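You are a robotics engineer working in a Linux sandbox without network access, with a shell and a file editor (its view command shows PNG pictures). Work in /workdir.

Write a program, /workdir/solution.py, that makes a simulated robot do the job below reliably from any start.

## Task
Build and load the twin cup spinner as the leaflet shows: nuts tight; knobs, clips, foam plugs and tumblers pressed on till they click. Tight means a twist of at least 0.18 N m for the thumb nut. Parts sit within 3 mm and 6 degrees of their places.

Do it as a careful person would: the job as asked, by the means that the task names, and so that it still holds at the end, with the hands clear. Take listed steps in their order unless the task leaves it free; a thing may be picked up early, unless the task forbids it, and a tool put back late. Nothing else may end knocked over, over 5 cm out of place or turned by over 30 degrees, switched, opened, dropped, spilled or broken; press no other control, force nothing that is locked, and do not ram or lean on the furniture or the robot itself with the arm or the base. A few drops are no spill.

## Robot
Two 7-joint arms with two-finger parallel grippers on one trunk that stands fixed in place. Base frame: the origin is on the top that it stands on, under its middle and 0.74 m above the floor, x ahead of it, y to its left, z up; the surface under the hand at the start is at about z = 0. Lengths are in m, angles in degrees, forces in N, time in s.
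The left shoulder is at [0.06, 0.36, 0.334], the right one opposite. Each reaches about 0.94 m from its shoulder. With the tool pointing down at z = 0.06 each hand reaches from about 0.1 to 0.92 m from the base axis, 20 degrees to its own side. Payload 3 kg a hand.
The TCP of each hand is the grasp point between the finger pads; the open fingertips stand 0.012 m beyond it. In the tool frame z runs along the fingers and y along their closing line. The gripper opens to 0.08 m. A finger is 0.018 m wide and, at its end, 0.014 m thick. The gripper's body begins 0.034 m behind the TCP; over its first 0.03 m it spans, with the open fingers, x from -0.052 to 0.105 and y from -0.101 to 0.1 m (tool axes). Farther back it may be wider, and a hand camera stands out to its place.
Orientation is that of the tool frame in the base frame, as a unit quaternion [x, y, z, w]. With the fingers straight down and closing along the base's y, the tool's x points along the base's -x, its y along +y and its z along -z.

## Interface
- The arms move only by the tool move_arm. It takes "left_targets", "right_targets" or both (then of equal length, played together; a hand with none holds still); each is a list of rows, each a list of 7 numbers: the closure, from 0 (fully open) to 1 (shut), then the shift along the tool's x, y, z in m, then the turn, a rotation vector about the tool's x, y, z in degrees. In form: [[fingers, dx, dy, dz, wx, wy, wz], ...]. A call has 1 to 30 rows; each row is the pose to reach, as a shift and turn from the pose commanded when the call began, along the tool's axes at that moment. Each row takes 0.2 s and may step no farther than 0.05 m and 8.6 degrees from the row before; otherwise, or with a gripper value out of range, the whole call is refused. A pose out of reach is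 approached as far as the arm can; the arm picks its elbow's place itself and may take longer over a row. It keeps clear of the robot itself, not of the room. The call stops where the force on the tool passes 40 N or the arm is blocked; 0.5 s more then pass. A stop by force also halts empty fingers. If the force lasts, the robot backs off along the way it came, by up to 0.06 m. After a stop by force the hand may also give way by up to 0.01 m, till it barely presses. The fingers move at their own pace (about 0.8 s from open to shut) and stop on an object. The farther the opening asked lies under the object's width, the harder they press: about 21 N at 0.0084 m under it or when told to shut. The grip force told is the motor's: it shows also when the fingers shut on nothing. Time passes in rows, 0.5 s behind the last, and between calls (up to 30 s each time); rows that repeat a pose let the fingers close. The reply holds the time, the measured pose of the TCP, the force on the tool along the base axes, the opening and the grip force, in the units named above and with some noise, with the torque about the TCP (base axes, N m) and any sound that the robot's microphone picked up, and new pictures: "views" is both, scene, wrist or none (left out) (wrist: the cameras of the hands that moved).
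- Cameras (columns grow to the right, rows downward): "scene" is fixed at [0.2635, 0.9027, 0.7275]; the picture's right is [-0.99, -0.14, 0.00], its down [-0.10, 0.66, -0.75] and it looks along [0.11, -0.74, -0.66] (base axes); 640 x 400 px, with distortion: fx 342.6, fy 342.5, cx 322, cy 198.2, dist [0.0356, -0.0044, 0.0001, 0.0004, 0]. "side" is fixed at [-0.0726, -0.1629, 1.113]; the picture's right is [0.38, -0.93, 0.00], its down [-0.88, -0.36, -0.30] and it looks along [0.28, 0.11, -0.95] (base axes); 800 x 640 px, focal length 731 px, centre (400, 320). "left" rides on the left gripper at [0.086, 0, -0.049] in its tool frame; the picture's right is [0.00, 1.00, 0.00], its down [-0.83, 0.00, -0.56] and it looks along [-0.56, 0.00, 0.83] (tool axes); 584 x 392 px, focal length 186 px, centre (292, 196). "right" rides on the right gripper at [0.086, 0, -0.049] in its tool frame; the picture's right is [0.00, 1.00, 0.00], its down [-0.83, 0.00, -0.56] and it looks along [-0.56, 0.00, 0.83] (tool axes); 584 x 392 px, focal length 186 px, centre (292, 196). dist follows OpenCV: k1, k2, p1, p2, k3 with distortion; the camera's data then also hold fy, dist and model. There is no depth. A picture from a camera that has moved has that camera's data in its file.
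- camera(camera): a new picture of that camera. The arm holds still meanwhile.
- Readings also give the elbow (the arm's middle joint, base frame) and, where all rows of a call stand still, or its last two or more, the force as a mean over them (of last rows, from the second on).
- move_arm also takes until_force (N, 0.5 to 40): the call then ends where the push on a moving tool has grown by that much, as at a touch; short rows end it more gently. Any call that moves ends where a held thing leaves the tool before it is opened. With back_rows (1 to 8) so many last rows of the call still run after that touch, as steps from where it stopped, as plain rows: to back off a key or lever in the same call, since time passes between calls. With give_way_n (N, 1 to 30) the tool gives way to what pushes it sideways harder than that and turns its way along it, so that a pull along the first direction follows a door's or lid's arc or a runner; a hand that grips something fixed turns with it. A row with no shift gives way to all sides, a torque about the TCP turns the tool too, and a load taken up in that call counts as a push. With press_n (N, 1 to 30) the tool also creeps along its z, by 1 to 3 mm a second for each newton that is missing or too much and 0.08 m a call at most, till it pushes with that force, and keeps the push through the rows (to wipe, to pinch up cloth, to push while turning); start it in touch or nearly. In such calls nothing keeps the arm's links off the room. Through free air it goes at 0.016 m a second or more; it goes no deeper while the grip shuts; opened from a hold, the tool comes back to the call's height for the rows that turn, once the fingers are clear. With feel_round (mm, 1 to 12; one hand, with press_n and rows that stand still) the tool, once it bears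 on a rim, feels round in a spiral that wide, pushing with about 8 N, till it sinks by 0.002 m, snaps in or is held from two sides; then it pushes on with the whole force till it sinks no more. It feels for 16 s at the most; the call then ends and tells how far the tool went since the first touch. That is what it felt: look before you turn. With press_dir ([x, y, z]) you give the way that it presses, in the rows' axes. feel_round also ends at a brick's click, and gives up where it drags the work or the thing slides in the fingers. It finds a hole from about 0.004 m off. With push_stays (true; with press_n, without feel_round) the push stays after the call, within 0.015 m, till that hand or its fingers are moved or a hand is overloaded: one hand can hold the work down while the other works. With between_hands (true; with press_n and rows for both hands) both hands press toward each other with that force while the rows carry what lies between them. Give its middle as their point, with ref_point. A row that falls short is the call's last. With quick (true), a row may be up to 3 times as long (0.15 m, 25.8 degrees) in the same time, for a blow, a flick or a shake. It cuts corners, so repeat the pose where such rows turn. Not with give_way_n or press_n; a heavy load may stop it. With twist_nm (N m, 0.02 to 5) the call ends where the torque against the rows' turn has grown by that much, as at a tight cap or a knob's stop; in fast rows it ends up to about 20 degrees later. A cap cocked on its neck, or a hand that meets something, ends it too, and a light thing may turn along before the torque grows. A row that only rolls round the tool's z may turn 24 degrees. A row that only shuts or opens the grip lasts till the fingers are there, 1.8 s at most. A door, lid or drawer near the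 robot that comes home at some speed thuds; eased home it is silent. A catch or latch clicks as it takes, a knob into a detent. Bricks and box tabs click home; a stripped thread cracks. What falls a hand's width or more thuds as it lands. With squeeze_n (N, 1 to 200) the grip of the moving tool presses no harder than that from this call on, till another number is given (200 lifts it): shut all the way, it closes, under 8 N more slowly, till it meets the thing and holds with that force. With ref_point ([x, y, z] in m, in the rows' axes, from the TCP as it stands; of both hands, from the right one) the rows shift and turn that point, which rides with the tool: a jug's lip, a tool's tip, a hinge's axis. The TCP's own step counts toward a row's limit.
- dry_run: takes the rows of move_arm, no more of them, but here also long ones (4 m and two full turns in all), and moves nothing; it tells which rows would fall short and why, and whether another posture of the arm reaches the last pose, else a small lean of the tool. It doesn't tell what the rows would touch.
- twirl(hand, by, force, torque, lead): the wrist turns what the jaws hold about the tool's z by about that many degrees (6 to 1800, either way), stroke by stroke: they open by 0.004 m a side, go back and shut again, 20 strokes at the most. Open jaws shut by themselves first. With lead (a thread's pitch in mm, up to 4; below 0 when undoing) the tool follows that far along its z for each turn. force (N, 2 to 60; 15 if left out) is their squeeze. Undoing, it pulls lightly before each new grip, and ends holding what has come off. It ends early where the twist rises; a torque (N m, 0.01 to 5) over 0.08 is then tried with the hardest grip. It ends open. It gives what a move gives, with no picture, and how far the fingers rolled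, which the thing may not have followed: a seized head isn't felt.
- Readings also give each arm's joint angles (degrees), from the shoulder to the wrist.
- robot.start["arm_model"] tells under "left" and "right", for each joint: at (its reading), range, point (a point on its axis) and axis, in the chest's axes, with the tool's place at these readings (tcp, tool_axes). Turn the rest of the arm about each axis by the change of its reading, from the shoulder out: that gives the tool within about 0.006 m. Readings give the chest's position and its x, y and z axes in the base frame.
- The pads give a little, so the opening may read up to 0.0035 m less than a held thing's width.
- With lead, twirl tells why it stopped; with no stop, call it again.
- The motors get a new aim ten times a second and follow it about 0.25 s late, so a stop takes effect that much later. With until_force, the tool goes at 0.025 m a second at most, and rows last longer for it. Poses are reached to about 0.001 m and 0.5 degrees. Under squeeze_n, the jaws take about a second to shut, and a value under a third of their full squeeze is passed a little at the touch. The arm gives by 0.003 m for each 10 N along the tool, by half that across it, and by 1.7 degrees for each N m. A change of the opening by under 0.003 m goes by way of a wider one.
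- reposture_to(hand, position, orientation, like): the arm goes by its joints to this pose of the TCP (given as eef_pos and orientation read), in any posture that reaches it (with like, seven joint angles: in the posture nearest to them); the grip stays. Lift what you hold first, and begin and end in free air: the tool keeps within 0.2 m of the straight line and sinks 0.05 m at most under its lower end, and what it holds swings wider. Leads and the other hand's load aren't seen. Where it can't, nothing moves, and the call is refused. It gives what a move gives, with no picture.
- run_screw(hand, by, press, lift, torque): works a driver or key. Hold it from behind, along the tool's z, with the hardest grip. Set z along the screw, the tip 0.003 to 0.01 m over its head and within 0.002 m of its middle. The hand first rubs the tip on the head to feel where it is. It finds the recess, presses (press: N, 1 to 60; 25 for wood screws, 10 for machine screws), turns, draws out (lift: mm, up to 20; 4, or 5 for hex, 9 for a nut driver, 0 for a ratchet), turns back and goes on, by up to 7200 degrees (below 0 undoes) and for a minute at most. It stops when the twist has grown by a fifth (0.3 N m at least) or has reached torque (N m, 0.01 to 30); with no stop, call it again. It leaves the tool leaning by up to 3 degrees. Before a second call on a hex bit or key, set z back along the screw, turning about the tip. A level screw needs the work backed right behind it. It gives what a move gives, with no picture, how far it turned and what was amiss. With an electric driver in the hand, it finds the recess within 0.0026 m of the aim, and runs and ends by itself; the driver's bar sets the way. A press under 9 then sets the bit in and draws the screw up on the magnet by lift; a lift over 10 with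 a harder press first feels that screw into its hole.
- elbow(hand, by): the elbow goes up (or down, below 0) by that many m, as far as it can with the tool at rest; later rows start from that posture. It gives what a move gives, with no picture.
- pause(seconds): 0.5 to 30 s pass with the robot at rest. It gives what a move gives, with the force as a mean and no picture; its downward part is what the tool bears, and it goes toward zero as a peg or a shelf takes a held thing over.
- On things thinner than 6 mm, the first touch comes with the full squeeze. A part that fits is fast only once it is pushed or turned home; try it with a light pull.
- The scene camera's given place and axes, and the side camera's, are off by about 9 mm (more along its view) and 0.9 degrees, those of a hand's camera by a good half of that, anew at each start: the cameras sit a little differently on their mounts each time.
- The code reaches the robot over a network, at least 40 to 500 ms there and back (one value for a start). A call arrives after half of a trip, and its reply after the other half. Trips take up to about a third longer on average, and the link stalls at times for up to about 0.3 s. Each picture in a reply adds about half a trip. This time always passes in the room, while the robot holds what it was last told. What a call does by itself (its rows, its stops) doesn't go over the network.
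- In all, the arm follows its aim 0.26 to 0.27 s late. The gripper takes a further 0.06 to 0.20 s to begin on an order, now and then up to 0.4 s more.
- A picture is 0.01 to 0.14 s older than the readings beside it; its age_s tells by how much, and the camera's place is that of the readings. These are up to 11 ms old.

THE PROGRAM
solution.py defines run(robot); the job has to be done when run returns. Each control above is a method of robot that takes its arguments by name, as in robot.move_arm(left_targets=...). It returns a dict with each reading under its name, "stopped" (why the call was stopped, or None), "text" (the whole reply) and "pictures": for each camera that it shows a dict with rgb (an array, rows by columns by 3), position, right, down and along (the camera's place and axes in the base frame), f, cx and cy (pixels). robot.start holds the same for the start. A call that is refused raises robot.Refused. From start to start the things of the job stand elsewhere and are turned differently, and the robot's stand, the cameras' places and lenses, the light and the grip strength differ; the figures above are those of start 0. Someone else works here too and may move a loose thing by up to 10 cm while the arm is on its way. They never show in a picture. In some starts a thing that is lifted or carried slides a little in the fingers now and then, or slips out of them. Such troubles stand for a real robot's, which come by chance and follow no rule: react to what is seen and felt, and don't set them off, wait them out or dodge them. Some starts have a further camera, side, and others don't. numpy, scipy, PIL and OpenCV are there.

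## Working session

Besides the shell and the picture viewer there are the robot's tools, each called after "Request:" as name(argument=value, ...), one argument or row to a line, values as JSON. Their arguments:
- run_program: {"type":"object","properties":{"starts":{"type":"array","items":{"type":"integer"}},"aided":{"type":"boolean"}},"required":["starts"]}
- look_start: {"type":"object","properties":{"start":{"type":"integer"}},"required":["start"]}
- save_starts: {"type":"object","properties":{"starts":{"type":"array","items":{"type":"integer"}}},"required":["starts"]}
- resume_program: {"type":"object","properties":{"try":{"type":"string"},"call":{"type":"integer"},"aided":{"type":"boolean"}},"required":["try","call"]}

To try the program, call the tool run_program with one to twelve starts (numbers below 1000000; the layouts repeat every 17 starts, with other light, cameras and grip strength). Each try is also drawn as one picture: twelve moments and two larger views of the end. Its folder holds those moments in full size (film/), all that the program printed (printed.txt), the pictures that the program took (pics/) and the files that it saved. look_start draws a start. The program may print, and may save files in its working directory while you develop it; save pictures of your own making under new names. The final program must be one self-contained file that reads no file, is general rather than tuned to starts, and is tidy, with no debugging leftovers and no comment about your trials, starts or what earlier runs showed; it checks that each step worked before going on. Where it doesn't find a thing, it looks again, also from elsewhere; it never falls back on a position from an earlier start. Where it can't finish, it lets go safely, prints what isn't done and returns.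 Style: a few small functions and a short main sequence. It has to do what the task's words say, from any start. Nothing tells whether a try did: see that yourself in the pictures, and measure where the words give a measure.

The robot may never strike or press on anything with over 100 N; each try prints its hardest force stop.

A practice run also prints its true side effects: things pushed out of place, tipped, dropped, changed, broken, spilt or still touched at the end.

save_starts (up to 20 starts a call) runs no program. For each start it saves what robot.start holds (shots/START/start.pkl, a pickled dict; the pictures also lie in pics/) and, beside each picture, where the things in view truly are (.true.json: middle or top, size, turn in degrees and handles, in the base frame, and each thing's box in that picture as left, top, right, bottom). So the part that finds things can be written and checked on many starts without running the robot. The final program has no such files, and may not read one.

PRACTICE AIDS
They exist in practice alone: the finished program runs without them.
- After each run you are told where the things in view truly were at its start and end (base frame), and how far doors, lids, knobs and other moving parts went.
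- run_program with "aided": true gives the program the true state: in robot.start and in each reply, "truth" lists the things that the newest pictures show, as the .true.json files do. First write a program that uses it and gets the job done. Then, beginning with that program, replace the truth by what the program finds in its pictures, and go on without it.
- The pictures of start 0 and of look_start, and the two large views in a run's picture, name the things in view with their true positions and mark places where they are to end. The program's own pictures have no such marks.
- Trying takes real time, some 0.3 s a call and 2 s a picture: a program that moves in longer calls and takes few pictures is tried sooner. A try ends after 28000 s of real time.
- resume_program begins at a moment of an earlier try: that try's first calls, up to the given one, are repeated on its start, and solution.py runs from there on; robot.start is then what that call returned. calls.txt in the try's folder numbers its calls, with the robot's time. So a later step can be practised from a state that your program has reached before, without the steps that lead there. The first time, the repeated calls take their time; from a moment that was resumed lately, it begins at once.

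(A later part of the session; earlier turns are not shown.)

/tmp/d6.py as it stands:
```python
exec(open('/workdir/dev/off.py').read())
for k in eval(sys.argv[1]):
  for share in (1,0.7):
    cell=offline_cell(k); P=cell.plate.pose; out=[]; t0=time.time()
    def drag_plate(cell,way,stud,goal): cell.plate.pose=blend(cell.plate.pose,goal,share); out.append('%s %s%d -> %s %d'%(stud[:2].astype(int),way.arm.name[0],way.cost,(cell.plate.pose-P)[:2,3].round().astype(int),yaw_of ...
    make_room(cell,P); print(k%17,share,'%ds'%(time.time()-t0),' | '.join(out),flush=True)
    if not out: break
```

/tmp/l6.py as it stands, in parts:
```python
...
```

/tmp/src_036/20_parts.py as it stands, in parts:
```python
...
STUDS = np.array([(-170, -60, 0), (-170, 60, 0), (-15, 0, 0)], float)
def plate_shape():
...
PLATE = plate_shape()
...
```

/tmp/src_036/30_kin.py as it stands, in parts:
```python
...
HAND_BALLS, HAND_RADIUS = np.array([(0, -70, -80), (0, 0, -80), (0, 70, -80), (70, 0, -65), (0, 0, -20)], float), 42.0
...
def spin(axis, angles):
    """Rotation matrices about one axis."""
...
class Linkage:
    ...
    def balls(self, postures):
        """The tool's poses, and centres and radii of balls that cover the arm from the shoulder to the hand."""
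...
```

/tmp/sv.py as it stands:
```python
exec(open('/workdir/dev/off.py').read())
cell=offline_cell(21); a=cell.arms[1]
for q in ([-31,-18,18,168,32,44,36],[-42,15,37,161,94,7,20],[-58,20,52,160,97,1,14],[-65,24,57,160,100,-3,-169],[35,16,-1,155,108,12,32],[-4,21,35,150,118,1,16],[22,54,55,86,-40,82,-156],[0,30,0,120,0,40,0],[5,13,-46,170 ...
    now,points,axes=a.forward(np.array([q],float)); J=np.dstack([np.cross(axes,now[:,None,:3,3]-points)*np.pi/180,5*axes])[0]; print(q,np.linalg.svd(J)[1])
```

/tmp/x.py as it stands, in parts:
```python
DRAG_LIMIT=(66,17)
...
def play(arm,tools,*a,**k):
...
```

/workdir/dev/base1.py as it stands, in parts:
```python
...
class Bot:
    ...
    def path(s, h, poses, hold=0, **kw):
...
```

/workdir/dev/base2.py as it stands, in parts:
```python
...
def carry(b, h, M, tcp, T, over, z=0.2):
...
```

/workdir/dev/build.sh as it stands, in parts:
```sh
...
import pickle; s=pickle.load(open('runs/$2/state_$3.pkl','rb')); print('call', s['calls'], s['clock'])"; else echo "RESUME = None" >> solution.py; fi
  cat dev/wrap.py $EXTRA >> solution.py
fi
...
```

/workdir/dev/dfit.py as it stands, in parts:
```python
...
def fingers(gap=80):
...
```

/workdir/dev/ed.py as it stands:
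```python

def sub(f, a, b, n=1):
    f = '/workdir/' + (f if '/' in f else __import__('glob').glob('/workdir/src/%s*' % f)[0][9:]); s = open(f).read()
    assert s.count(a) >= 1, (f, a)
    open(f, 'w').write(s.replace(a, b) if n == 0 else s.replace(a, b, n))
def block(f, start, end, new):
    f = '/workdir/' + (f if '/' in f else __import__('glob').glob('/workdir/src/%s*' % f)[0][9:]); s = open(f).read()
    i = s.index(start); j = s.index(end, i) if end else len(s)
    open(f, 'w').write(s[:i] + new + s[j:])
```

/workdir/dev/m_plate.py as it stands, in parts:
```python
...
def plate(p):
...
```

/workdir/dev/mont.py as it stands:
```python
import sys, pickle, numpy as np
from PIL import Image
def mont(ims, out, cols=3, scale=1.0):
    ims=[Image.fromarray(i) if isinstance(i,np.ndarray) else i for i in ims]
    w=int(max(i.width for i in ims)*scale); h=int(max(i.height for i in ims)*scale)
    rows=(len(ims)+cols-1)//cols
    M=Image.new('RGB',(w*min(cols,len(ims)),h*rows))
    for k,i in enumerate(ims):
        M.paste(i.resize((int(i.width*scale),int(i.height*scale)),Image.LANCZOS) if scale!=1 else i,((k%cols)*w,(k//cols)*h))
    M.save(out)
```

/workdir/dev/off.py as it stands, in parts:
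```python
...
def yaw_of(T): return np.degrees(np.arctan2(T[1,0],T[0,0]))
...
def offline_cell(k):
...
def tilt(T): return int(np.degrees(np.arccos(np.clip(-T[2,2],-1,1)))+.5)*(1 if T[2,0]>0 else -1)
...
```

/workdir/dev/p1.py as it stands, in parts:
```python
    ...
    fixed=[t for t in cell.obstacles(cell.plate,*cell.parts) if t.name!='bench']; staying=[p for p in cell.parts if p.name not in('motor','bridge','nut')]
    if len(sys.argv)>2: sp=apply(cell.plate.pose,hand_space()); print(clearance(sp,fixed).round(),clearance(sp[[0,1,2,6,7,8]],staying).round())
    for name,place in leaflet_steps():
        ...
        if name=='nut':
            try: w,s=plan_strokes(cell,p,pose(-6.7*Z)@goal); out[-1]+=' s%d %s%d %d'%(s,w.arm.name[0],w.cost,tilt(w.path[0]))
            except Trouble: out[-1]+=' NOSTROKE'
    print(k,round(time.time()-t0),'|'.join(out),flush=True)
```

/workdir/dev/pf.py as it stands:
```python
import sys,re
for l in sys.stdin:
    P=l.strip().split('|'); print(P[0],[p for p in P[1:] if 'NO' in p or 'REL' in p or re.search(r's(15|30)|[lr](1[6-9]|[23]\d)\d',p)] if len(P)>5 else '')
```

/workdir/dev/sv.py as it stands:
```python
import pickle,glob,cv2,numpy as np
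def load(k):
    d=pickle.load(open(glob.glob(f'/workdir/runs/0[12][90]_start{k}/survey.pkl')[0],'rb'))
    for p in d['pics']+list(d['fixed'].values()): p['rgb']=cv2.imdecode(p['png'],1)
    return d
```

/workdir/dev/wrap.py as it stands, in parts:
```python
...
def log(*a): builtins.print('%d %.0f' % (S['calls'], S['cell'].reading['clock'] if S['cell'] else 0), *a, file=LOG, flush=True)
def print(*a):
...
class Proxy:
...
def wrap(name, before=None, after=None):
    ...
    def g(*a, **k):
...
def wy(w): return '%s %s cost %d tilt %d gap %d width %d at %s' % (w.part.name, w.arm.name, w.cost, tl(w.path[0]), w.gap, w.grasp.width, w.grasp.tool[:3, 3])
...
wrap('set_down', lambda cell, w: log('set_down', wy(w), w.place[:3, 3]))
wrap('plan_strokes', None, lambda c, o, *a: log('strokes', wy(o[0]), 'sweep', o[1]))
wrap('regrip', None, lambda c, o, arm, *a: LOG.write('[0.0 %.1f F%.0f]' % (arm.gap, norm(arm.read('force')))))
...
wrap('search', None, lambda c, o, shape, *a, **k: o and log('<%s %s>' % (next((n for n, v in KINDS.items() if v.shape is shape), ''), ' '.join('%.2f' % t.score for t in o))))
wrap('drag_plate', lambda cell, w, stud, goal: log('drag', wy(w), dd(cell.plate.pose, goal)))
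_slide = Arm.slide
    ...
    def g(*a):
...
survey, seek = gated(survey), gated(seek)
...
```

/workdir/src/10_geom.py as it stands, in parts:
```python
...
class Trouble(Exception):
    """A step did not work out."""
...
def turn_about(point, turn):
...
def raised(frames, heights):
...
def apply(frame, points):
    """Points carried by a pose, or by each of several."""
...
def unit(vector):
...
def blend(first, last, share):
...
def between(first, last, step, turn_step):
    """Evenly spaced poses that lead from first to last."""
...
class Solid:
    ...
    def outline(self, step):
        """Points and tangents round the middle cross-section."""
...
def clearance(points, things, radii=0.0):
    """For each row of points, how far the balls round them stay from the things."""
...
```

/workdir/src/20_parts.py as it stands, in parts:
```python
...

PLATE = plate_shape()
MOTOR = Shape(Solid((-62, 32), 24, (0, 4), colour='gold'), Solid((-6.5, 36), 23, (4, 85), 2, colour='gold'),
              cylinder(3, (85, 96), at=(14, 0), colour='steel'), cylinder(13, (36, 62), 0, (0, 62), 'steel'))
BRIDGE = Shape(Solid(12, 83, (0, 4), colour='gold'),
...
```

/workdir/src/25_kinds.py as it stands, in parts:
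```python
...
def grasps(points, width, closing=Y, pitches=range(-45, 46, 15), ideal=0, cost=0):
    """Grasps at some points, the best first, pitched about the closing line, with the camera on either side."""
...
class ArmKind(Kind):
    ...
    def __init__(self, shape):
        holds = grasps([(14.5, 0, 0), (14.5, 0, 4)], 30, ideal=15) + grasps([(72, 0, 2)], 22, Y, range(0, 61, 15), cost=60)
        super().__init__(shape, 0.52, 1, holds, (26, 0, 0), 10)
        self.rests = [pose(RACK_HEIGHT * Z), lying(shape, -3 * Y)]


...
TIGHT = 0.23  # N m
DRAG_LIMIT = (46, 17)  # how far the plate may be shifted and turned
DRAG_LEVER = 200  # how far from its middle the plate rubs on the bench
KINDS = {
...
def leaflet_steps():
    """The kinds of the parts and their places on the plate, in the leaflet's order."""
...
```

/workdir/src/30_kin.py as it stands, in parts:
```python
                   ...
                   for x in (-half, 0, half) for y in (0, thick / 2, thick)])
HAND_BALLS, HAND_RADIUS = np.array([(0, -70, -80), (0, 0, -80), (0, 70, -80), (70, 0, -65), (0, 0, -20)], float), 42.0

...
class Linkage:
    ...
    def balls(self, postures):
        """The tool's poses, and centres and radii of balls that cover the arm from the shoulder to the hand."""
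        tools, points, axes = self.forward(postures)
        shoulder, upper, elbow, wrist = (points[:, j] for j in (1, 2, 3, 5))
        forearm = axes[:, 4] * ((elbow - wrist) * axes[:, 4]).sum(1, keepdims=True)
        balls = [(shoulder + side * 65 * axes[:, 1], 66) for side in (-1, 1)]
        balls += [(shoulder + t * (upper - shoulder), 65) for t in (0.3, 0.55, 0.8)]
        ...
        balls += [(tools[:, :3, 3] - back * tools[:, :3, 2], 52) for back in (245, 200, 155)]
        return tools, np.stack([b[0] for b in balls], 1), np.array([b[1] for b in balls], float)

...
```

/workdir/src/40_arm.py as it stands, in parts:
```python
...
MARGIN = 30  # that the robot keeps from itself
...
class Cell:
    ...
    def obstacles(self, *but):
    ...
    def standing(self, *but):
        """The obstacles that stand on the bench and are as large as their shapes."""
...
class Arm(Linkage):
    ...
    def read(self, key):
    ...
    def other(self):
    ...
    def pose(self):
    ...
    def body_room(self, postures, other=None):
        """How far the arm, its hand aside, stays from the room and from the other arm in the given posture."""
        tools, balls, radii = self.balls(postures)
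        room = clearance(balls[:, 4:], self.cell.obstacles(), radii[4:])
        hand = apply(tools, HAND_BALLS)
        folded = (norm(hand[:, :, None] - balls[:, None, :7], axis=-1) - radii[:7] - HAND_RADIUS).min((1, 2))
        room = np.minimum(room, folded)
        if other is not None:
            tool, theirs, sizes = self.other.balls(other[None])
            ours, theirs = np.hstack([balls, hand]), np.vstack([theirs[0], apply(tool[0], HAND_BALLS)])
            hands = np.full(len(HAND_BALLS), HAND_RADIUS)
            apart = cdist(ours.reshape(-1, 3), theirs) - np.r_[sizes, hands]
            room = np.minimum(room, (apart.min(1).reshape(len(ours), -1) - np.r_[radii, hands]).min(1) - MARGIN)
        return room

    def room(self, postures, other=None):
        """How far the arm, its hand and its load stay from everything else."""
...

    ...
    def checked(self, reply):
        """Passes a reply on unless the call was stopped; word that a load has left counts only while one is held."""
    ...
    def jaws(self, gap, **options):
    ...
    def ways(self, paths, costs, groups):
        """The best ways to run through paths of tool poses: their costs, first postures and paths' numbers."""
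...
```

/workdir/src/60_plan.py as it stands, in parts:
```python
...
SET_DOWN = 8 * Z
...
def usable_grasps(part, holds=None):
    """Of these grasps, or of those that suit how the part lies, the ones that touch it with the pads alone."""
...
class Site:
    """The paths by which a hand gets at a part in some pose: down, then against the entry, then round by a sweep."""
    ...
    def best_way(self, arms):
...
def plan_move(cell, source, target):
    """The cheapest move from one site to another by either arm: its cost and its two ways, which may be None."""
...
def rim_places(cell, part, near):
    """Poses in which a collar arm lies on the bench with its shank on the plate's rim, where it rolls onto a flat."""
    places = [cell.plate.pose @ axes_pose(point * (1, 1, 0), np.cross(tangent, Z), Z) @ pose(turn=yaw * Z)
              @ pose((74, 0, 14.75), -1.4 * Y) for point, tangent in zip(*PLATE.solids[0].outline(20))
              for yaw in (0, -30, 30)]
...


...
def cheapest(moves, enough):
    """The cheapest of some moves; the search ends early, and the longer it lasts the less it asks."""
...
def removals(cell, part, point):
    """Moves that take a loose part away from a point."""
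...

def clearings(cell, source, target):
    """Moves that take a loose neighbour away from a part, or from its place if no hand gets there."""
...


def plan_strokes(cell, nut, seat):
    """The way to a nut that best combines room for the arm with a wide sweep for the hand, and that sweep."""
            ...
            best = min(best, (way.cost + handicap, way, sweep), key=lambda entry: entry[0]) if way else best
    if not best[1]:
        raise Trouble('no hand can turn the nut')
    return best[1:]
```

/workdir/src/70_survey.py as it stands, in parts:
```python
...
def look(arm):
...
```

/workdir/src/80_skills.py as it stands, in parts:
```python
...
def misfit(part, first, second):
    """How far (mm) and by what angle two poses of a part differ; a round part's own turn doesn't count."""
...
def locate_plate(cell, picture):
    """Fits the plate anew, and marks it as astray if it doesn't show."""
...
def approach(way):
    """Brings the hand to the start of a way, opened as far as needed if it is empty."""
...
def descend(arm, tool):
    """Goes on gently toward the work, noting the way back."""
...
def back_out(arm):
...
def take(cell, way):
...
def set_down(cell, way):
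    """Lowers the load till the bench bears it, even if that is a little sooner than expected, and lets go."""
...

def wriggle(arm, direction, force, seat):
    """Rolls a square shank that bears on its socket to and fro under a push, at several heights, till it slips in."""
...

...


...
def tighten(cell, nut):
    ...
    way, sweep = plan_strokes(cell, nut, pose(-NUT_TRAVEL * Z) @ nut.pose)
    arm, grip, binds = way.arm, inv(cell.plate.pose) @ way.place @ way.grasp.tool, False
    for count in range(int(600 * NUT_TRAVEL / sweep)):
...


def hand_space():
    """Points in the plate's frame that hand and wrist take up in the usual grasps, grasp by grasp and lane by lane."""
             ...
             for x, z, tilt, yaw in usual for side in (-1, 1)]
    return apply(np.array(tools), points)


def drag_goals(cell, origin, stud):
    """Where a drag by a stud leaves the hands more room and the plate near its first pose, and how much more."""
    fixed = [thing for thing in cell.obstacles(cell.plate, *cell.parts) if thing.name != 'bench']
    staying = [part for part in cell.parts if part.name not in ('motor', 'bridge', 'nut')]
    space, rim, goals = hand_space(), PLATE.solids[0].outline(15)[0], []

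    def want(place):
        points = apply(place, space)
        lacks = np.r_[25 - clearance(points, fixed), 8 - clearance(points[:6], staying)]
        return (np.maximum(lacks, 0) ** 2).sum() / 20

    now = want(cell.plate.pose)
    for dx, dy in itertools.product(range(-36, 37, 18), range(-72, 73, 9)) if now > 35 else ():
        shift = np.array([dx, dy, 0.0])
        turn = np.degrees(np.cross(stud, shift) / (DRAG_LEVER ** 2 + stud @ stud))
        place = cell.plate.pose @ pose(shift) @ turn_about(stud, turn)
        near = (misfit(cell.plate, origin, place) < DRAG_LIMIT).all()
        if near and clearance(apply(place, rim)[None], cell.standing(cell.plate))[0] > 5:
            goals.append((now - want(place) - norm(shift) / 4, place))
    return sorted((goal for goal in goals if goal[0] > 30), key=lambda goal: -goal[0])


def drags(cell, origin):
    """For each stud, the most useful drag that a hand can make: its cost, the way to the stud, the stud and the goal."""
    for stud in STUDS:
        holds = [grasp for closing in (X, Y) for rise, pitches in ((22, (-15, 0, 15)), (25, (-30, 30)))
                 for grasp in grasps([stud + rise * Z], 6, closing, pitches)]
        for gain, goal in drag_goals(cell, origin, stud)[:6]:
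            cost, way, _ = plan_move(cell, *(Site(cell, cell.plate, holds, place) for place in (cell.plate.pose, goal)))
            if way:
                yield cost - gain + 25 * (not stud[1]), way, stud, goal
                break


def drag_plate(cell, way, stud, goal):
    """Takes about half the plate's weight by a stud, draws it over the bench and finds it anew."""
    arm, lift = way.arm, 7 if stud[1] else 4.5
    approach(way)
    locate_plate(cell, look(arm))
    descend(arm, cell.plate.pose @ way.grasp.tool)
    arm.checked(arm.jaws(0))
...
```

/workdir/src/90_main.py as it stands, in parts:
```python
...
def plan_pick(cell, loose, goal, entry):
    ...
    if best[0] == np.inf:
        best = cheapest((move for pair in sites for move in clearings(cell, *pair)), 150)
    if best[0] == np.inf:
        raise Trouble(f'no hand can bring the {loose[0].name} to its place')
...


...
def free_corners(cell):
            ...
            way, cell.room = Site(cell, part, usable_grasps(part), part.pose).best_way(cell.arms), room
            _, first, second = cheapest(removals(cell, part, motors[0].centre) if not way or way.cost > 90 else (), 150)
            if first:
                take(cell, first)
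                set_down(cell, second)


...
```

```bash
cd /workdir; export OMP_NUM_THREADS=1; python - <<'E'
exec(open('dev/ed.py').read())
block('40',"        tools, balls, radii = self.balls(postures)\n        room = clearance","    def room(self","""        balls, radii = self.balls(postures)
        rooms = [clearance(balls[:, 4:HAND], self.cell.obstacles(), radii[4:HAND])]
        for near, far, margin in ((slice(2), slice(8, HAND), MARGIN - 4), (slice(7), slice(HAND, None), 0)):
            apart = norm(balls[:, far, None] - balls[:, None, near], axis=-1) - radii[far, None] - radii[near]
            rooms.append(apart.min((1, 2)) - margin)
        if other is not None:
            apart = (cdist(balls.reshape(-1, 3), self.other.balls(other[None])[0][0]) - radii).min(1)
            rooms.append((apart.reshape(len(balls), -1) - radii).min(1) - MARGIN)
        return np.min(rooms, 0)

""")
sub('30','''"""The tool's poses, and centres and radii of balls that cover the arm from the shoulder to the hand."""''','''"""The centres and radii of balls that cover the arm from the shoulder to the fingers."""''')
sub('30','''        return tools, np.stack([b[0] for b in balls], 1), np.array([b[1] for b in balls], float)''','''        balls += [(centres, 42) for centres in apply(tools, HAND_BALLS).swapaxes(0, 1)]
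        return np.stack([b[0] for b in balls], 1), np.array([b[1] for b in balls], float)''')
sub('30','''HAND_BALLS, HAND_RADIUS = np.array([(0, -70, -80), (0, 0, -80), (0, 70, -80), (70, 0, -65), (0, 0, -20)], float), 42.0''','''HAND_BALLS = np.array([(0, -70, -80), (0, 0, -80), (0, 70, -80), (70, 0, -65), (0, 0, -20)], float)
HAND = -len(HAND_BALLS)  # where they begin among an arm's balls''')
s=open('src/80_skills.py').read(); i=s.index('def drag_goals')
open('src/80_skills.py','w').write(s[:i]+'''def drag_goals(cell, origin, stud):
    """Where a drag by a stud leaves the hands more room and the plate near its first pose, and how much more."""
    fixed = [thing for thing in cell.obstacles(cell.plate, *cell.parts) if thing.name != 'bench']
    staying = [part for part in cell.parts if part.name not in ('motor', 'bridge', 'nut')]
    space, rim, goals = hand_space(), PLATE.solids[0].outline(15)[0], []

    def want(place):
        points = apply(place, space)
        lacks = np.r_[25 - clearance(points, fixed), 8 - clearance(points[:6], staying)]
        strays = np.maximum(misfit(cell.plate, origin, place) - DRAG_LIMIT, 0)
        return (np.maximum(lacks, 0) ** 2).sum() / 20 + 0.5 * strays @ strays

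    now = want(cell.plate.pose)
    for dx, dy in itertools.product(range(-36, 37, 18), range(-72, 73, 9)) if now > 35 else ():
        shift = np.array([dx, dy, 0.0])
        turn = np.degrees(np.cross(stud, shift) / (DRAG_LEVER ** 2 + stud @ stud))
        place = cell.plate.pose @ pose(shift) @ turn_about(stud, turn)
        if clearance(apply(place, rim)[None], cell.standing(cell.plate))[0] > 5:
            goals.append((now - want(place) - norm(shift) / 4, place))
    return sorted((goal for goal in goals if goal[0] > 30), key=lambda goal: -goal[0])


def drags(cell, origin):
    """For each stud, the most useful drag that a hand can make: its cost, the way to the stud and the goal."""
    for stud in STUDS:
        for gain, goal in drag_goals(cell, origin, stud)[:6]:
            ahead = unit(apply(inv(cell.plate.pose) @ goal, stud)[0] - stud)
            holds = [grasp for yaw in (0, 45, 90, -45) for rise, pitches in ((22, (-15, 0, 15)), (25, (-30, 30)))
                     for grasp in grasps([stud + rise * Z], 6, spin(Z, yaw) @ ahead, pitches, cost=abs(yaw) / 3)]
            cost, way, _ = plan_move(cell, *(Site(cell, cell.plate, holds, place) for place in (cell.plate.pose, goal)))
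            if way:
                yield cost - min(gain, 250), way, goal
                break


def drag_plate(cell, way, goal):
    """Takes a little of the plate's weight by a stud, draws it over the bench and finds it anew."""
    arm = way.arm
    approach(way)
    locate_plate(cell, look(arm))
    descend(arm, cell.plate.pose @ way.grasp.tool)
    arm.checked(arm.jaws(0))
    before = arm.pose
    if arm.gap > 3:
        arm.play(between(before, raised(goal @ way.grasp.tool, 2), 5, 2)[:30], until_force=25)
    arm.jaws(way.gap)
    shift = pose((arm.pose - before)[:3, 3] * (1, 1, 0))
    cell.plate.pose, cell.plate.astray, arm.trail = shift @ cell.plate.pose, True, [shift @ arm.trail[0]]
    back_out(arm)
    seek(cell, cell.plate)


def make_room(cell, origin):
    """Slides the bare plate a little, held by a stud, if it lies too near a base or the leaflet."""
    for _ in range(8):
        best = min(drags(cell, origin), key=lambda drag: drag[0], default=None)
        if not best:
            return
        drag_plate(cell, *best[1:])
''')
sub('25',"DRAG_LIMIT = (46, 17)  # how far the plate may be shifted and turned","DRAG_LIMIT = (42, 12)  # the plate is shifted and turned further only if the hands have no room otherwise")
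s=open('dev/wrap.py').read().replace("lambda cell, w, stud, goal: log('drag'","lambda cell, w, goal: log('drag'"); open('dev/wrap.py','w').write(s)
s=open('dev/p1.py').read().replace("cell,way,stud,goal","cell,way,goal").replace("sp[[0,1,2,6,7,8]]","sp[:6]"); open('dev/p1.py','w').write(s)
s=open('/tmp/d6.py').read().replace("cell,way,stud,goal","cell,way,goal").replace("stud[:2].astype(int)","way.grasp.tool[:2,3].astype(int)"); open('/tmp/d6.py','w').write(s)
E
grep -n "\.balls(\|HAND_RADIUS" src/*.py; python /tmp/d6.py "range(17,25)" > /tmp/o2 & python /tmp/d6.py "range(25,34)"; wait; cat /tmp/o2
```

```text
src/40_arm.py:78:        balls, radii = self.balls(postures)
src/40_arm.py:84:            apart = (cdist(balls.reshape(-1, 3), self.other.balls(other[None])[0][0]) - radii).min(1)
8 1 2s [-170  -60] l-6 -> [-16 -11] 4
8 0.7 2s [-170  -60] l-6 -> [-11  -8] 3
9 1 0s 
10 1 0s 
11 1 1s [-15   0] l-7 -> [-26  -6] 0
11 0.7 1s [-15   0] l-7 -> [-18  -4] 0
12 1 2s [-170   60] l7 -> [-27 -19] 3
12 0.7 2s [-170   60] l7 -> [-19 -13] 2
13 1 2s [-15   0] l4 -> [27  3] 0
13 0.7 2s [-15   0] l4 -> [19  2] 0
14 1 4s [-15   0] l-4 -> [26  6] 0
14 0.7 4s [-15   0] l-4 -> [18  4] 0
15 1 2s [-170  -60] l9 -> [-21  34] 0
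15 0.7 2s [-170  -60] l9 -> [-15  24] 0
16 1 0s 
0 1 4s [-15   0] r-8 -> [31 32] 0
0 0.7 4s [-15   0] r-8 -> [22 23] 0
1 1 6s [-15   0] r-7 -> [ 52 -24] 0 | [-170  -60] r2 -> [51 -8] -3
1 0.7 7s [-15   0] r-7 -> [ 36 -17] 0 | [-170  -60] r-2 -> [ 48 -17] -3
2 1 2s [-15   0] r19 -> [-18   0] 0
2 0.7 2s [-15   0] r19 -> [-13   0] 0
3 1 2s [-170  -60] l1 -> [-16 -11] 4
3 0.7 2s [-170  -60] l1 -> [-11  -7] 3
4 1 0s 
5 1 2s [-170  -60] l7 -> [ 3 33] -5
5 0.7 2s [-170  -60] l7 -> [ 2 23] -3
6 1 6s [-170   60] l6 -> [46  6] -9 | [-170  -60] l-6 -> [38 -8] -7 | [-15   0] l1 -> [ 47 -10] -7
6 0.7 10s [-170   60] l6 -> [32  4] -6 | [-15   0] l1 -> [44  1] -7 | [-15   0] l0 -> [50 -1] -7 | [-170  -60] l-5 -> [42 -9] -4 | [-15   0] l0 -> [ 48 -10] -5
7 1 2s [-15   0] r-8 -> [-17  42] 0
7 0.7 3s [-15   0] r-8 -> [-12  29] 0
```

```bash
cd /workdir; export OMP_NUM_THREADS=1; python - <<'E'
exec(open('dev/ed.py').read())
sub('80',"0.5 * strays @ strays","0.15 * strays @ strays")
sub('80',"yield cost - min(gain, 250), way, goal","yield cost - gain, way, goal")
E
cat > /tmp/d7.py <<'E'
exec(open('/workdir/dev/off.py').read())
cell=offline_cell(23); P=cell.plate.pose
for share,drift in eval(sys.argv[1]):
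    cell.plate.pose=P; out=[]; t0=time.time()
    def drag_plate(cell,way,goal):
        d=share*(goal-cell.plate.pose)[0,3]; cell.plate.pose=blend(cell.plate.pose,goal,share)@pose(turn=drift*d/60*Z*(way.grasp.tool[0,3]>-100)); out.append('%s %s%d -> %s %d'%(way.grasp.tool[:2,3].astype(int),way.arm.name[0],way.cost,(cell.plate.pose-P)[:2,3].round().astype(int),round(yaw_of(cell.plate.pose)-yaw_of(P))))
    make_room(cell,P); print(share,drift,'%ds'%(time.time()-t0),' | '.join(out),flush=True)
E
python /tmp/d7.py "[(1,0),(1,-4),(0.8,-4)]" > /tmp/o2 & python /tmp/d7.py "[(0.3,0),(0.6,-2)]"; python /tmp/d6.py "[18]"; wait; cat /tmp/o2
```

```text
0.3 0 15s [-15   0] l11 -> [19 -3] 0 | [-15   0] l14 -> [32 -5] -1 | [-15   0] l2 -> [40 -6] -1 | [-15   0] l0 -> [45 -7] -1 | [-15   0] l0 -> [50 -8] -1 | [-15   0] l0 -> [53 -8] -1
0.6 -2 8s [-15   0] l11 -> [37 -5] -2 | [-15   0] l0 -> [48 -7] -3 | [-15   0] l0 -> [53 -8] -3
1 1 9s [-170   60] r-3 -> [ 43 -11] -11 | [-170  -60] r-2 -> [58 20] -17 | [-170   60] l26 -> [ 51 -14] -19
1 0.7 9s [-170   60] r-3 -> [30 -8] -7 | [-170  -60] r-2 -> [50  2] -13 | [-170  -60] r0 -> [56 13] -15
1 0 3s [-15   0] l11 -> [62 -9] -1
1 -4 7s [-15   0] l11 -> [62 -9] -5 | [-170  -60] l-3 -> [ 45 -18] -1 | [-15   0] l2 -> [ 54 -19] -2
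0.8 -4 5s [-15   0] l11 -> [50 -7] -4 | [-15   0] l0 -> [57 -9] -5
```

```bash
cd /workdir; export OMP_NUM_THREADS=1; (timeout 560 python dev/p1.py "[17,18,19,23,24,22,20]" > /tmp/p1a 2>&1 &) ; timeout 560 python dev/p1.py "[28,29,30,31,32,25,27]" > /tmp/p1b 2>&1; sleep 5; cat /tmp/p1a /tmp/p1b | python dev/pf.py
```

```text
17 63 DRAG [31. 32.] 0 ['mot l133 75/75 REL', 'nut l32 27/27 s30 l51 27', 'nut l75 54/54 s30 l148 -27']
18 63 DRAG [ 43. -11.] -11 ['mot l120 75/75 REL', 'nut l82 54/54 s30 r90 -27']
19 62 DRAG [-18.   0.] 0 ['arm r23 15/14 REL', 'cli l5 -15/-15 REL', 'cli r176 45/45']
23 65 DRAG [62. -9.] -1 ['nut r46 18/18 NOSTROKE', 'tra r106 30/30 REL', 'tum r9 30/30 REL', 'plu r45 45/45 REL', 'arm NONE', 'cli l21 -30/-30 REL', 'cli r201 45/45']
24 65 DRAG [-17.  42.] 0 ['mot l127 75/75 REL', 'nut l42 27/27 s15 l59 -27', 'nut l61 54/54 s30 l141 27', 'kno l42 15/15 REL']
22 60 DRAG [ 3. 33.] -5 ['sad r162 30/30', 'arm r38 15/14 REL', 'cli r-2 0/0 REL', 'cli r163 45/45']
28 66 DRAG [-26.  -6.] 0 ['cli r34 0/0 REL', 'cli l-6 0/0 REL', 'plu r32 30/30 REL', 'tra r107 45/45 REL', 'arm r40 30/29 REL', 'arm l168 14/15']
29 60 DRAG [-27. -19.] 3 ['nut r71 36/36 s15 r87 54', 'arm r25 15/14 REL', 'cli r33 30/30 REL', 'cli r168 45/45']
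30 62 DRAG [27.  3.] 0 ['kno l39 0/0 REL', 'arm r40 15/14 REL', 'cli l8 -15/-15 REL', 'cli r166 45/45']
31 71 DRAG [26.  6.] 0 ['nut l43 54/48 REL', 'tra r84 30/30 REL', 'tra r123 30/30 REL', 'arm r36 15/14 REL', 'arm r39 15/14 REL']
32 48 DRAG [-21.  34.] 0 ['nut r72 36/36 s30 l57 0', 'arm r41 0/-1 REL', 'cli l206 45/45']
25 51 DRAG [-16. -11.] 4 ['nut l67 18/18 s30 l60 0', 'sad l65 45/45 REL', 'tra r42 30/30 REL', 'arm r22 15/14 REL']
27 41 mot l2 0/0 ['tra r23 15/15 REL', 'arm r17 15/14 REL', 'cli r200 45/45']
```

```bash
cd /workdir; export OMP_NUM_THREADS=1; cat > /tmp/pa6.py <<'E'
exec(open('/workdir/dev/off.py').read())
cell=offline_cell(23); P0=cell.plate.pose.copy(); orig=[p.pose for p in cell.parts]
for dx,dy,yaw in eval(sys.argv[1]):
    cell.plate.pose=pose((dx,dy,0))@P0@pose(turn=yaw*Z); out=[]
    for p,o in zip(cell.parts,orig): p.pose,p.place=o,None
    for name,place in leaflet_steps()[:13]:
        p=[p for p in cell.parts if p.name==name and p.place is None][0]; p.pose=cell.plate.pose@place; p.place=place
    name,place=leaflet_steps()[13]; p=[p for p in cell.parts if p.name==name][0]; goal=cell.plate.pose@place; entry=cell.plate.pose[:3,:3]@p.kind.entry
    H=usable_grasps(p); src=Site(cell,p,H,p.pose); tg=Site(cell,p,H,goal,entry)
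    d=lambda s,a:sorted({(H.index(w.grasp)) for w in s.ways(a)})
    print(dx,dy,yaw,'src',[d(src,a) for a in cell.arms],'tg',[d(tg,a) for a in cell.arms])
    R=rim_places(cell,p,(p.centre+goal[:3,3])/2)
    for pl in R:
        s=Site(cell,p,H,pl); s2=Site(cell,p,H,pl,SET_DOWN); print('   rim',pl[:2,3].round(),round(yaw_of(pl)),'pick',[d(s,a) for a in cell.arms][1],'put',d(s2,cell.arms[1]))
print([(i,tuple(g.tool[:3,3].astype(int).tolist()),tilt(g.tool)*(1 if g.tool[0,2]>0 else 1),int(np.sign(g.tool[0,2].round(3))),int(g.tool[1,1])) for i,g in enumerate(H)])
E
python /tmp/pa6.py "[(62,-9,-1),(50,-10,6)]"
```

```text
62 -9 -1 src [[], [0, 1, 2, 3, 4, 9, 10, 11, 12, 13, 14, 15]] tg [[], [26]]
   rim [ 226. -633.] -129 pick [5, 6, 14, 15, 16, 18, 19] put [5, 6, 8, 14, 15, 16, 17, 18, 19]
   rim [ 280. -652.] -99 pick [3, 4, 5, 9, 10, 11, 12, 13, 14] put [3, 4, 5, 9, 10, 11, 12, 13, 14]
   rim [ 305. -646.] -129 pick [3, 4, 5, 6, 9, 11, 12, 13, 14, 15, 16, 18, 19] put [3, 4, 5, 6, 8, 9, 11, 12, 13, 14, 15, 16, 17, 18, 19]
   rim [ 220. -632.] -69 pick [5, 6, 14, 15, 16, 18] put [5, 6, 8, 14, 15, 16, 17, 18]
   rim [ 201. -639.] -99 pick [9] put [9, 11]
   rim [ 166. -268.] 141 pick [] put []
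   rim [ 116. -578.] -159 pick [] put []
   rim [ 365. -131.] 81 pick [20, 21, 22, 24] put [20, 21, 22, 23, 24, 25, 26, 27]
   rim [ 327. -135.] 111 pick [3, 5, 6, 9, 10, 11, 12, 13, 14, 15, 16, 18, 19, 20, 21, 22, 24] put [3, 4, 5, 6, 8, 9, 10, 11, 12, 13, 14, 15, 16, 17, 18, 19, 20, 21, 22, 23, 24, 25, 26, 27]
   rim [ 380. -143.] 51 pick [] put [25, 27]
50 -10 6 src [[], [0, 1, 2, 3, 4, 9, 10, 11, 12, 13, 14, 15]] tg [[], [24, 26]]
   rim [ 244. -643.] -122 pick [3, 4, 5, 6, 12, 13, 14, 15] put [3, 4, 5, 6, 8, 12, 13, 14, 15, 17]
   rim [ 300. -655.] -92 pick [5, 10, 11, 12, 13, 14, 18] put [5, 10, 11, 12, 13, 14, 18]
   rim [ 238. -643.] -62 pick [3, 4, 5, 6, 12, 13, 14, 15, 16, 18, 19] put [3, 4, 5, 6, 8, 12, 13, 14, 15, 16, 17, 18, 19]
   rim [ 221. -652.] -92 pick [3, 4, 5, 6, 9, 12, 13, 14, 15, 18, 19] put [3, 4, 5, 6, 8, 9, 12, 13, 14, 15, 17, 18, 19]
   rim [ 131. -527.] 148 pick [] put []
   rim [ 184. -641.] -122 pick [9, 11, 14, 15] put [9, 11, 14, 15]
   rim [ 456. -614.] -32 pick [] put []
   rim [ 128. -601.] -152 pick [] put []
   rim [ 141. -268.] 148 pick [] put []
   rim [ 321. -127.] 88 pick [3, 4, 5, 6, 10, 11, 12, 13, 14, 15, 16, 18, 19, 20, 21, 22, 24] put [3, 4, 5, 6, 8, 10, 11, 12, 13, 14, 15, 16, 17, 18, 19, 20, 21, 22, 23, 24, 25, 26, 27]
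   rim [ 337. -138.] 58 pick [] put [23, 25, 27]
   rim [ 283. -136.] 118 pick [5, 6, 14, 15, 16, 18, 19, 20, 21, 22, 24] put [5, 6, 8, 14, 15, 16, 17, 18, 19, 20, 21, 22, 23, 24, 25, 26, 27]
[(0, (14, 0, 0), 30, 1, -1), (1, (14, 0, 0), -15, 1, 1), (2, (14, 0, 0), 15, 1, -1), (3, (14, 0, 0), 0, 0, 1), (4, (14, 0, 0), 0, 0, -1), (5, (14, 0, 0), 15, -1, 1), (6, (14, 0, 0), -15, -1, -1), (7, (14, 0, 0), 30, -1, 1), (8, (14, 0, 0), -30, -1, -1), (9, (14, 0, 4), 30, 1, -1), (10, (14, 0, 4), -15, 1, 1), (11, (14, 0, 4), 15, 1, -1), (12, (14, 0, 4), 0, 0, 1), (13, (14, 0, 4), 0, 0, -1), (14, (14, 0, 4), 15, -1, 1), (15, (14, 0, 4), -15, -1, -1), (16, (14, 0, 4), 30, -1, 1), (17, (14, 0, 4), -30, -1, -1), (18, (72, 0, 2), 0, 0, 1), (19, (72, 0, 2), 0, 0, -1), (20, (72, 0, 2), 15, -1, 1), (21, (72, 0, 2), -15, -1, -1), (22, (72, 0, 2), 30, -1, 1), (23, (72, 0, 2), -30, -1, -1), (24, (72, 0, 2), 45, -1, 1), (25, (72, 0, 2), -45, -1, -1), (26, (72, 0, 2), 60, -1, 1), (27, (72, 0, 2), -60, -1, -1)]
```

```bash
cd /workdir; export OMP_NUM_THREADS=1; python /tmp/l6.py "[(45,-10,4),(52,-10,4),(60,-10,4),(45,-10,8),(52,-10,8),(60,-10,8),(52,-10,12)]" > /tmp/o2 & python /tmp/l6.py "[(52,-10,0),(52,-25,0),(52,-25,4),(52,-25,8),(60,-25,2),(55,10,6),(68,-10,8)]"; wait; cat /tmp/o2; python dev/map.py 039_start6:01
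```

```text
[ 250.6  -380.74    0.32] [ 467.57 -386.3     0.  ] [array([-75., -25.,   0., 115.,   0.,  85.,   0.]), array([-75., -25.,   0., 115.,   0.,  85.,   0.])]
52 -10 0 room 15 | bri+0 999/92(3) | s22 l50 | s75 l42 | s22 l88 | sad-1 234/90(2) | tra-1 999/65(17) | arm-1 999/74(7) | cli-1 999/169(2)
52 -25 0 room 1 | bri+0 999/76(3) | s30 r58 | s75 l41 | nut+0 63/132(21) | s15 r158 | sad-1 999/94(2) | arm-1 999/67(9) | cli-1 999/165(2)
52 -25 4 room 3 | bri+0 999/60(3) | s22 l44 | s75 l53 | s15 r134 | sad-1 999/92(2) | arm-1 999/63(9) | cli-1 999/166(2)
52 -25 8 room 3 | s15 l32 | s60 l43 | nut+0 63/79(21) | s15 r111 | sad-1 999/92(2) | cli-1 999/177(2)
60 -25 2 room 3 | s22 l46 | s75 l47 | s15 r128 | sad-1 999/89(2) | arm-1 999/64(9) | cli-1 999/144(2)
55 10 6 room 4 | bri+0 999/81(3) | s30 l46 | s75 l63 | s22 l78 | sad-1 109/92(2) | arm-1 999/71(7) | cli-1 999/167(2)
68 -10 8 room 17 | s15 l46 | s75 l52 | s15 l59 | sad-1 185/86(6) | arm-1 999/62(17) | cli-1 999/140(2)
[ 250.6  -380.74    0.32] [ 467.57 -386.3     0.  ] [array([-75., -25.,   0., 115.,   0.,  85.,   0.]), array([-75., -25.,   0., 115.,   0.,  85.,   0.])]
45 -10 4 room 16 | bri+0 999/86(3) | s30 l44 | s75 l58 | s15 l89 | sad-1 180/103(2) | arm-1 999/68(7) | cli-1 999/191(2)
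52 -10 4 room 18 | bri+0 999/77(3) | s15 l42 | s75 l57 | s15 l100 | sad-1 184/96(2) | arm-1 999/67(9) | cli-1 999/172(2)
60 -10 4 room 18 | bri+0 999/60(3) | s15 l44 | s75 l55 | s22 l90 | sad-1 224/90(2) | arm-1 999/65(9) | cli-1 999/150(2)
45 -10 8 room 18 | bri+0 999/77(3) | s30 l46 | s60 l43 | s22 l102 | sad-1 168/97(2) | arm-1 999/63(9) | cli-1 999/192(1)
52 -10 8 room 17 | bri+0 999/64(3) | s22 l44 | s75 l64 | s22 l103 | sad-1 165/91(2) | arm-1 999/63(9) | cli-1 999/173(2)
60 -10 8 room 18 | s15 l46 | s75 l58 | s15 l71 | sad-1 166/89(2) | arm-1 999/63(9) | cli-1 999/161(2)
52 -10 12 room 16 | mot-1 88/152(15) | s45 l47 | s60 l50 | s15 r114 | sad-1 147/94(2) | cli-1 999/186(2)
```

```bash
cd /workdir; export OMP_NUM_THREADS=1; cat > /tmp/w6.py <<'E'
exec(open('/workdir/dev/off.py').read())
cell=offline_cell(23); P=cell.plate.pose
fixed = [thing for thing in cell.obstacles(cell.plate, *cell.parts) if thing.name != 'bench']
staying = [part for part in cell.parts if part.name not in ('motor', 'bridge', 'nut')]
for dx,dy,yaw in [(62,-9,-5),(62,-9,-1),(52,-12,2),(47,-12,4),(40,-12,6),(55,-10,4),(60,-10,6),(68,-10,8),(52,-25,4)]:
    pts=apply(pose((dx,dy,0))@P@pose(turn=yaw*Z),hand_space())
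    print(dx,dy,yaw,round((np.maximum(25-clearance(pts,fixed),0)**2).sum()/20),round(.15*max(np.hypot(dx,dy)-42,0)**2),clearance(pts,fixed).round(),clearance(pts[:6],staying).round())
E
python /tmp/w6.py
```

```text
62 -9 -5 249 64 [ 40.  13.  40. -10.  40.   2.  -7.  40.  11.  40.  40.  33. -10.  35.  -1.  40.] [40.  5. 16.  4. 40.  2.]
62 -9 -1 170 64 [40. 29. 40.  0. 40.  8. -8. 40. 18. 40. 40. 34. -8. 32.  8. 39.] [40. -1. 25.  5. 40.  6.]
52 -12 2 182 19 [ 40.  40.  40.  17.  30.  22. -17.  40.  19.  40.  40.  34. -15.  38.  11.  40.] [40. -1. 40.  5. 40.  3.]
47 -12 4 214 6 [ 40.  40.  40.  27.  19.  30. -23.  40.  21.  40.  40.  35. -18.  40.  13.  40.] [40. -1. 40. -1. 40.  3.]
40 -12 6 284 0 [ 40.  40.  40.  39.   7.  40. -30.  40.  22.  40.  40.  37. -21.  40.  12.  40.] [40.  5. 40. 12. 40.  4.]
55 -10 4 149 29 [ 40.  40.  40.  20.  26.  23. -15.  40.  25.  37.  40.  36. -11.  35.  17.  38.] [40. -1. 40.  5. 40.  3.]
60 -10 6 106 53 [ 40.  40.  40.  22.  23.  23. -10.  40.  34.  29.  40.  37.  -4.  30.  26.  31.] [40. -2. 40.  2. 40.  4.]
68 -10 8 63 107 [40. 40. 40. 21. 22. 20. -3. 38. 40. 18. 40. 38.  6. 22. 37. 22.] [40. -2. 40.  2. 40.  7.]
52 -25 4 144 37 [ 40.  40.  40.  23.  14.  26. -16.  40.  33.  40.  40.  30.  -7.  37.  25.  40.] [40. -1. 40.  1. 40.  3.]
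```

View /workdir/v/a.png

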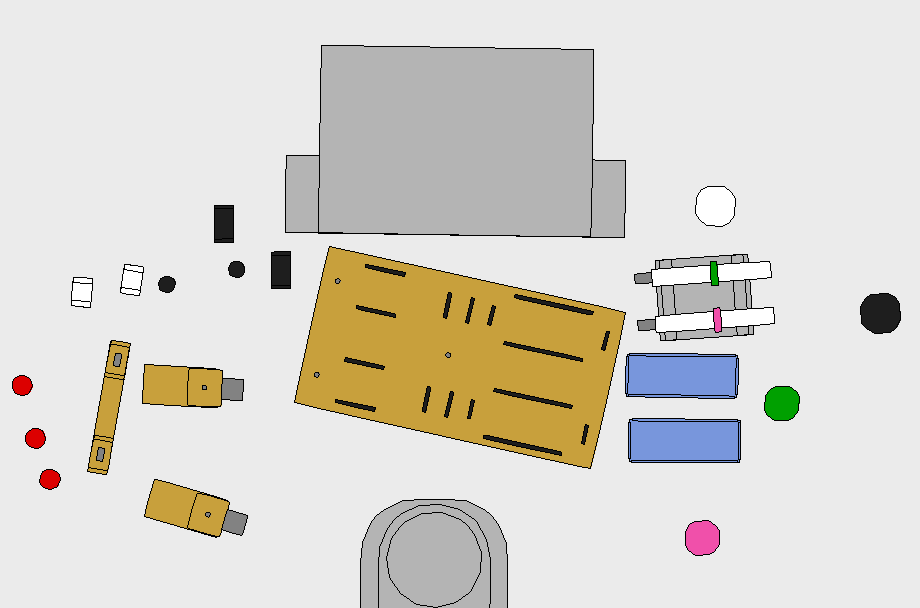

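```bash
cd /workdir; export OMP_NUM_THREADS=1; python - <<'E'
exec(open('dev/ed.py').read())
block('80','def drag_goals','def drag_plate','''def crowding(cell, origin, place):
    """How much room the hands would lack with the plate at a place, with a cost for its way there."""
    fixed = [thing for thing in cell.obstacles(cell.plate, *cell.parts) if thing.name != 'bench']
    staying = [part for part in cell.parts if part.name not in ('motor', 'bridge', 'nut')]
    points = apply(place, HAND_SPACE)
    lacks = np.maximum(np.r_[25 - clearance(points, fixed), 8 - clearance(points[:6], staying)], 0)
    return lacks @ lacks / 20 + (misfit(cell.plate, origin, place) ** 2) @ (0.012, 0.3)


def plate_fits(cell, place):
    return clearance(apply(place, RIM)[None], cell.standing(cell.plate))[0] > 5


def drags(cell, target):
    """For each stud, the drag that brings the plate nearest to a target: its cost, the way to the stud and the goal."""
    def remaining(place):
        return misfit(cell.plate, place, target) @ (1, 8)

    for stud in STUDS:
        goals = [cell.plate.pose @ pose(shift) @ turn_about(stud, np.degrees(np.cross(stud, shift) / (RUB ** 2 + stud @ stud)))
                 for shift in np.array(list(itertools.product(range(-36, 37, 6), range(-72, 73, 6), [0.0])))]
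        goals = (goal for goal in sorted(goals, key=remaining) if remaining(goal) < remaining(cell.plate.pose) - 5)
        for goal in itertools.islice((goal for goal in goals if plate_fits(cell, goal)), 0, 60, 12):
            ahead = unit(apply(inv(cell.plate.pose) @ goal, stud)[0] - stud)
            holds = [grasp for yaw in (0, 45, 90, -45) for rise, pitches in ((22, (-15, 0, 15)), (25, (-30, 30)))
                     for grasp in grasps([stud + rise * Z], 6, spin(Z, yaw) @ ahead, pitches, cost=abs(yaw) / 3)]
            cost, way, _ = plan_move(cell, *(Site(cell, cell.plate, holds, place) for place in (cell.plate.pose, goal)))
            if way:
                yield cost + 3 * remaining(goal), way, goal
                break


''')
s=open('src/80_skills.py').read(); i=s.index('def make_room')
open('src/80_skills.py','w').write(s[:i]+'''def make_room(cell, origin):
    """Slides the bare plate a little, held by a stud, if it lies too near a base or the leaflet."""
    places = [origin @ pose((dx, dy, 0), yaw * Z)
              for dx, dy, yaw in itertools.product(range(-45, 46, 15), range(-60, 61, 12), range(-12, 13, 3))]
    target = min((place for place in places if plate_fits(cell, place)), key=lambda place: crowding(cell, origin, place),
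                 default=origin)
    for _ in range(8):
        needed = crowding(cell, origin, cell.plate.pose) > crowding(cell, origin, target) + 35
        best = min(drags(cell, target) if needed else (), key=lambda drag: drag[0], default=None)
        if not best:
            return
        drag_plate(cell, *best[1:])
''')
sub('80',"    return apply(np.array(tools), points)\n\n\n","    return apply(np.array(tools), points)\n\n\nHAND_SPACE = hand_space()\n\n\n")
sub('25',"DRAG_LIMIT = (42, 12)  # the plate is shifted and turned further only if the hands have no room otherwise\n","")
sub('25',"DRAG_LEVER = 200","RUB = 200")
sub('20',"PLATE = plate_shape()\n","PLATE = plate_shape()\nRIM, RIM_TANGENTS = PLATE.solids[0].outline(20)\n")
sub('60',"zip(*PLATE.solids[0].outline(20))","zip(RIM, RIM_TANGENTS)")
sub('25',"grasps([(72, 0, 2)], 22, Y, range(0, 61, 15), cost=60)","grasps([(72, 0, 2)], 22, Y, (0, 15, 30, 40, 47, 54), cost=60)")
block('60','def clearings','def plan_strokes','''def clearings(cell, point, *but):
    """Moves that take a loose part away from near a point."""
    loose = [part for part in cell.parts if part.place is None and part not in but]
    for part in sorted(loose, key=lambda part: norm(part.centre - point) - part.shape.size[2]):
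        if norm(part.centre - point) < 170:
            yield from removals(cell, part, point)


''')
sub('90',"""        best = cheapest((move for pair in sites for move in clearings(cell, *pair)), 150)
""","""        best = cheapest((move for source, target in sites for move in clearings(
            cell, source.part.centre if target.best_way(cell.arms) else goal[:3, 3], source.part)), 150)
""")
sub('60',"""    if not best[1]:
        raise Trouble('no hand can turn the nut')
    return best[1:]""","""    return best[1:]""")
sub('60',"""and that sweep.\"\"\"""","""and that sweep; or None.\"\"\"""")
sub('80',"""    arm, grip, binds = way.arm""","""    if not way:
        carry(cell, *cheapest(clearings(cell, nut.centre), 150))
        raise Trouble('no hand had room to turn the nut')
    arm, grip, binds = way.arm""")
sub('80',"def wriggle(",'''def carry(cell, cost, first, second):
    """Takes a part and sets it down, if a way for that was found."""
    if cost < np.inf:
        take(cell, first)
        set_down(cell, second)


def wriggle(''')
sub('90',"""            _, first, second = cheapest(removals(cell, part, motors[0].centre) if not way or way.cost > 90 else (), 150)
            if first:
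                take(cell, first)
                set_down(cell, second)
""","""            if not way or way.cost > 90:
                carry(cell, *cheapest(removals(cell, part, motors[0].centre), 150))
""")
s=open('dev/p1.py').read().replace("""            try: w,s=plan_strokes(cell,p,pose(-6.7*Z)@goal); out[-1]+=' s%d %s%d %d'%(s,w.arm.name[0],w.cost,tilt(w.path[0]))
            except Trouble: out[-1]+=' NOSTROKE'""","""            w,s=plan_strokes(cell,p,pose(-6.7*Z)@goal); out[-1]+=' s%d %s%d %d'%(s,w.arm.name[0],w.cost,tilt(w.path[0])) if w else ' NOSTROKE'"""); open('dev/p1.py','w').write(s)
s=open('dev/wrap.py').read().replace("log('strokes', wy(o[0]),","log('strokes', o[0] and wy(o[0]),"); open('dev/wrap.py','w').write(s)
E
python /tmp/d6.py "range(17,25)" > /tmp/o2 & python /tmp/d6.py "range(25,34)"; wait; cat /tmp/o2;  python /tmp/d7.py "[(1,-4),(0.8,-4)]"
```

```text
8 1 4s [-170  -60] l-1 -> [-10  -2] 2
8 0.7 4s [-170  -60] l-1 -> [-7 -1] 1
9 1 3s 
10 1 4s 
11 1 3s 
12 1 4s [-170  -60] l4 -> [-14   5] 3
12 0.7 4s [-170  -60] l4 -> [-10   4] 2
13 1 4s [-15   0] l4 -> [24  3] 0
13 0.7 5s [-15   0] l4 -> [17  2] 0
14 1 7s [-170   60] l-1 -> [13  7] -3
14 0.7 6s [-170   60] l-1 -> [9 5] -2 | [-15   0] l-7 -> [18  6] -2
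15 1 6s [-170   60] r5 -> [10 -7] -2 | [-15   0] r10 -> [-26  -5] -2
15 0.7 6s [-170   60] r5 -> [ 7 -5] -2 | [-15   0] r9 -> [-14  -3] -1
16 1 3s 
0 1 6s [-15   0] r-7 -> [27 27] 0
0 0.7 7s [-15   0] r-7 -> [19 19] 0 | [-15   0] r-6 -> [24 27] 0
1 1 8s [-170   60] r-3 -> [ 43 -11] -11 | [-15   0] r-6 -> [ 68 -28] -11
1 0.7 9s [-170   60] r-3 -> [30 -8] -7 | [-170  -60] r5 -> [ 52 -25] -11 | [-15   0] r-6 -> [ 65 -29] -11
2 1 4s [-170  -60] l3 -> [-10  -3] 2
2 0.7 4s [-170  -60] l3 -> [-7 -2] 1
3 1 4s [-170   60] r1 -> [-15  -1] 3
3 0.7 4s [-170   60] r1 -> [-10  -1] 2
4 1 3s 
5 1 5s [-170   60] l4 -> [24  7] -5 | [-170  -60] l-4 -> [15 24] -5
5 0.7 7s [-170   60] l4 -> [17  5] -4 | [-170  -60] l11 -> [15 16] -5 | [-15   0] r13 -> [ 3 14] -5
6 1 6s [-15   0] l16 -> [ 57 -20] -1 | [-170   60] l0 -> [ 41 -16] 3 | [-15   0] l1 -> [ 58 -23] 2
6 0.7 8s [-15   0] l16 -> [ 40 -14] 0 | [-170   60] l0 -> [32 -7] 1 | [-15   0] l3 -> [ 52 -18] 1 | [-170  -60] l-6 -> [ 47 -20] 2 | [-15   0] l1 -> [ 56 -21] 2
7 1 6s [-170  -60] r-2 -> [-22  -6] 5 | [-15   0] r-5 -> [-2  3] 5
7 0.7 4s [-170  -60] r-2 -> [-15  -4] 3
1 -4 6s [-15   0] l16 -> [ 57 -20] -5 | [-170   60] l8 -> [31 -3] 3 | [-15   0] l2 -> [ 59 -23] 0
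0.8 -4 11s [-15   0] l16 -> [ 46 -16] -4 | [-170   60] l-3 -> [26 -7] 2 | [-15   0] l2 -> [ 49 -15] -1 | [-170   60] l0 -> [ 39 -11] 2 | [-15   0] l1 -> [ 53 -17] 1 | [-170  -60] l-7 -> [ 47 -20] 3 | [-15   0] l1 -> [ 57 -21] 2
```

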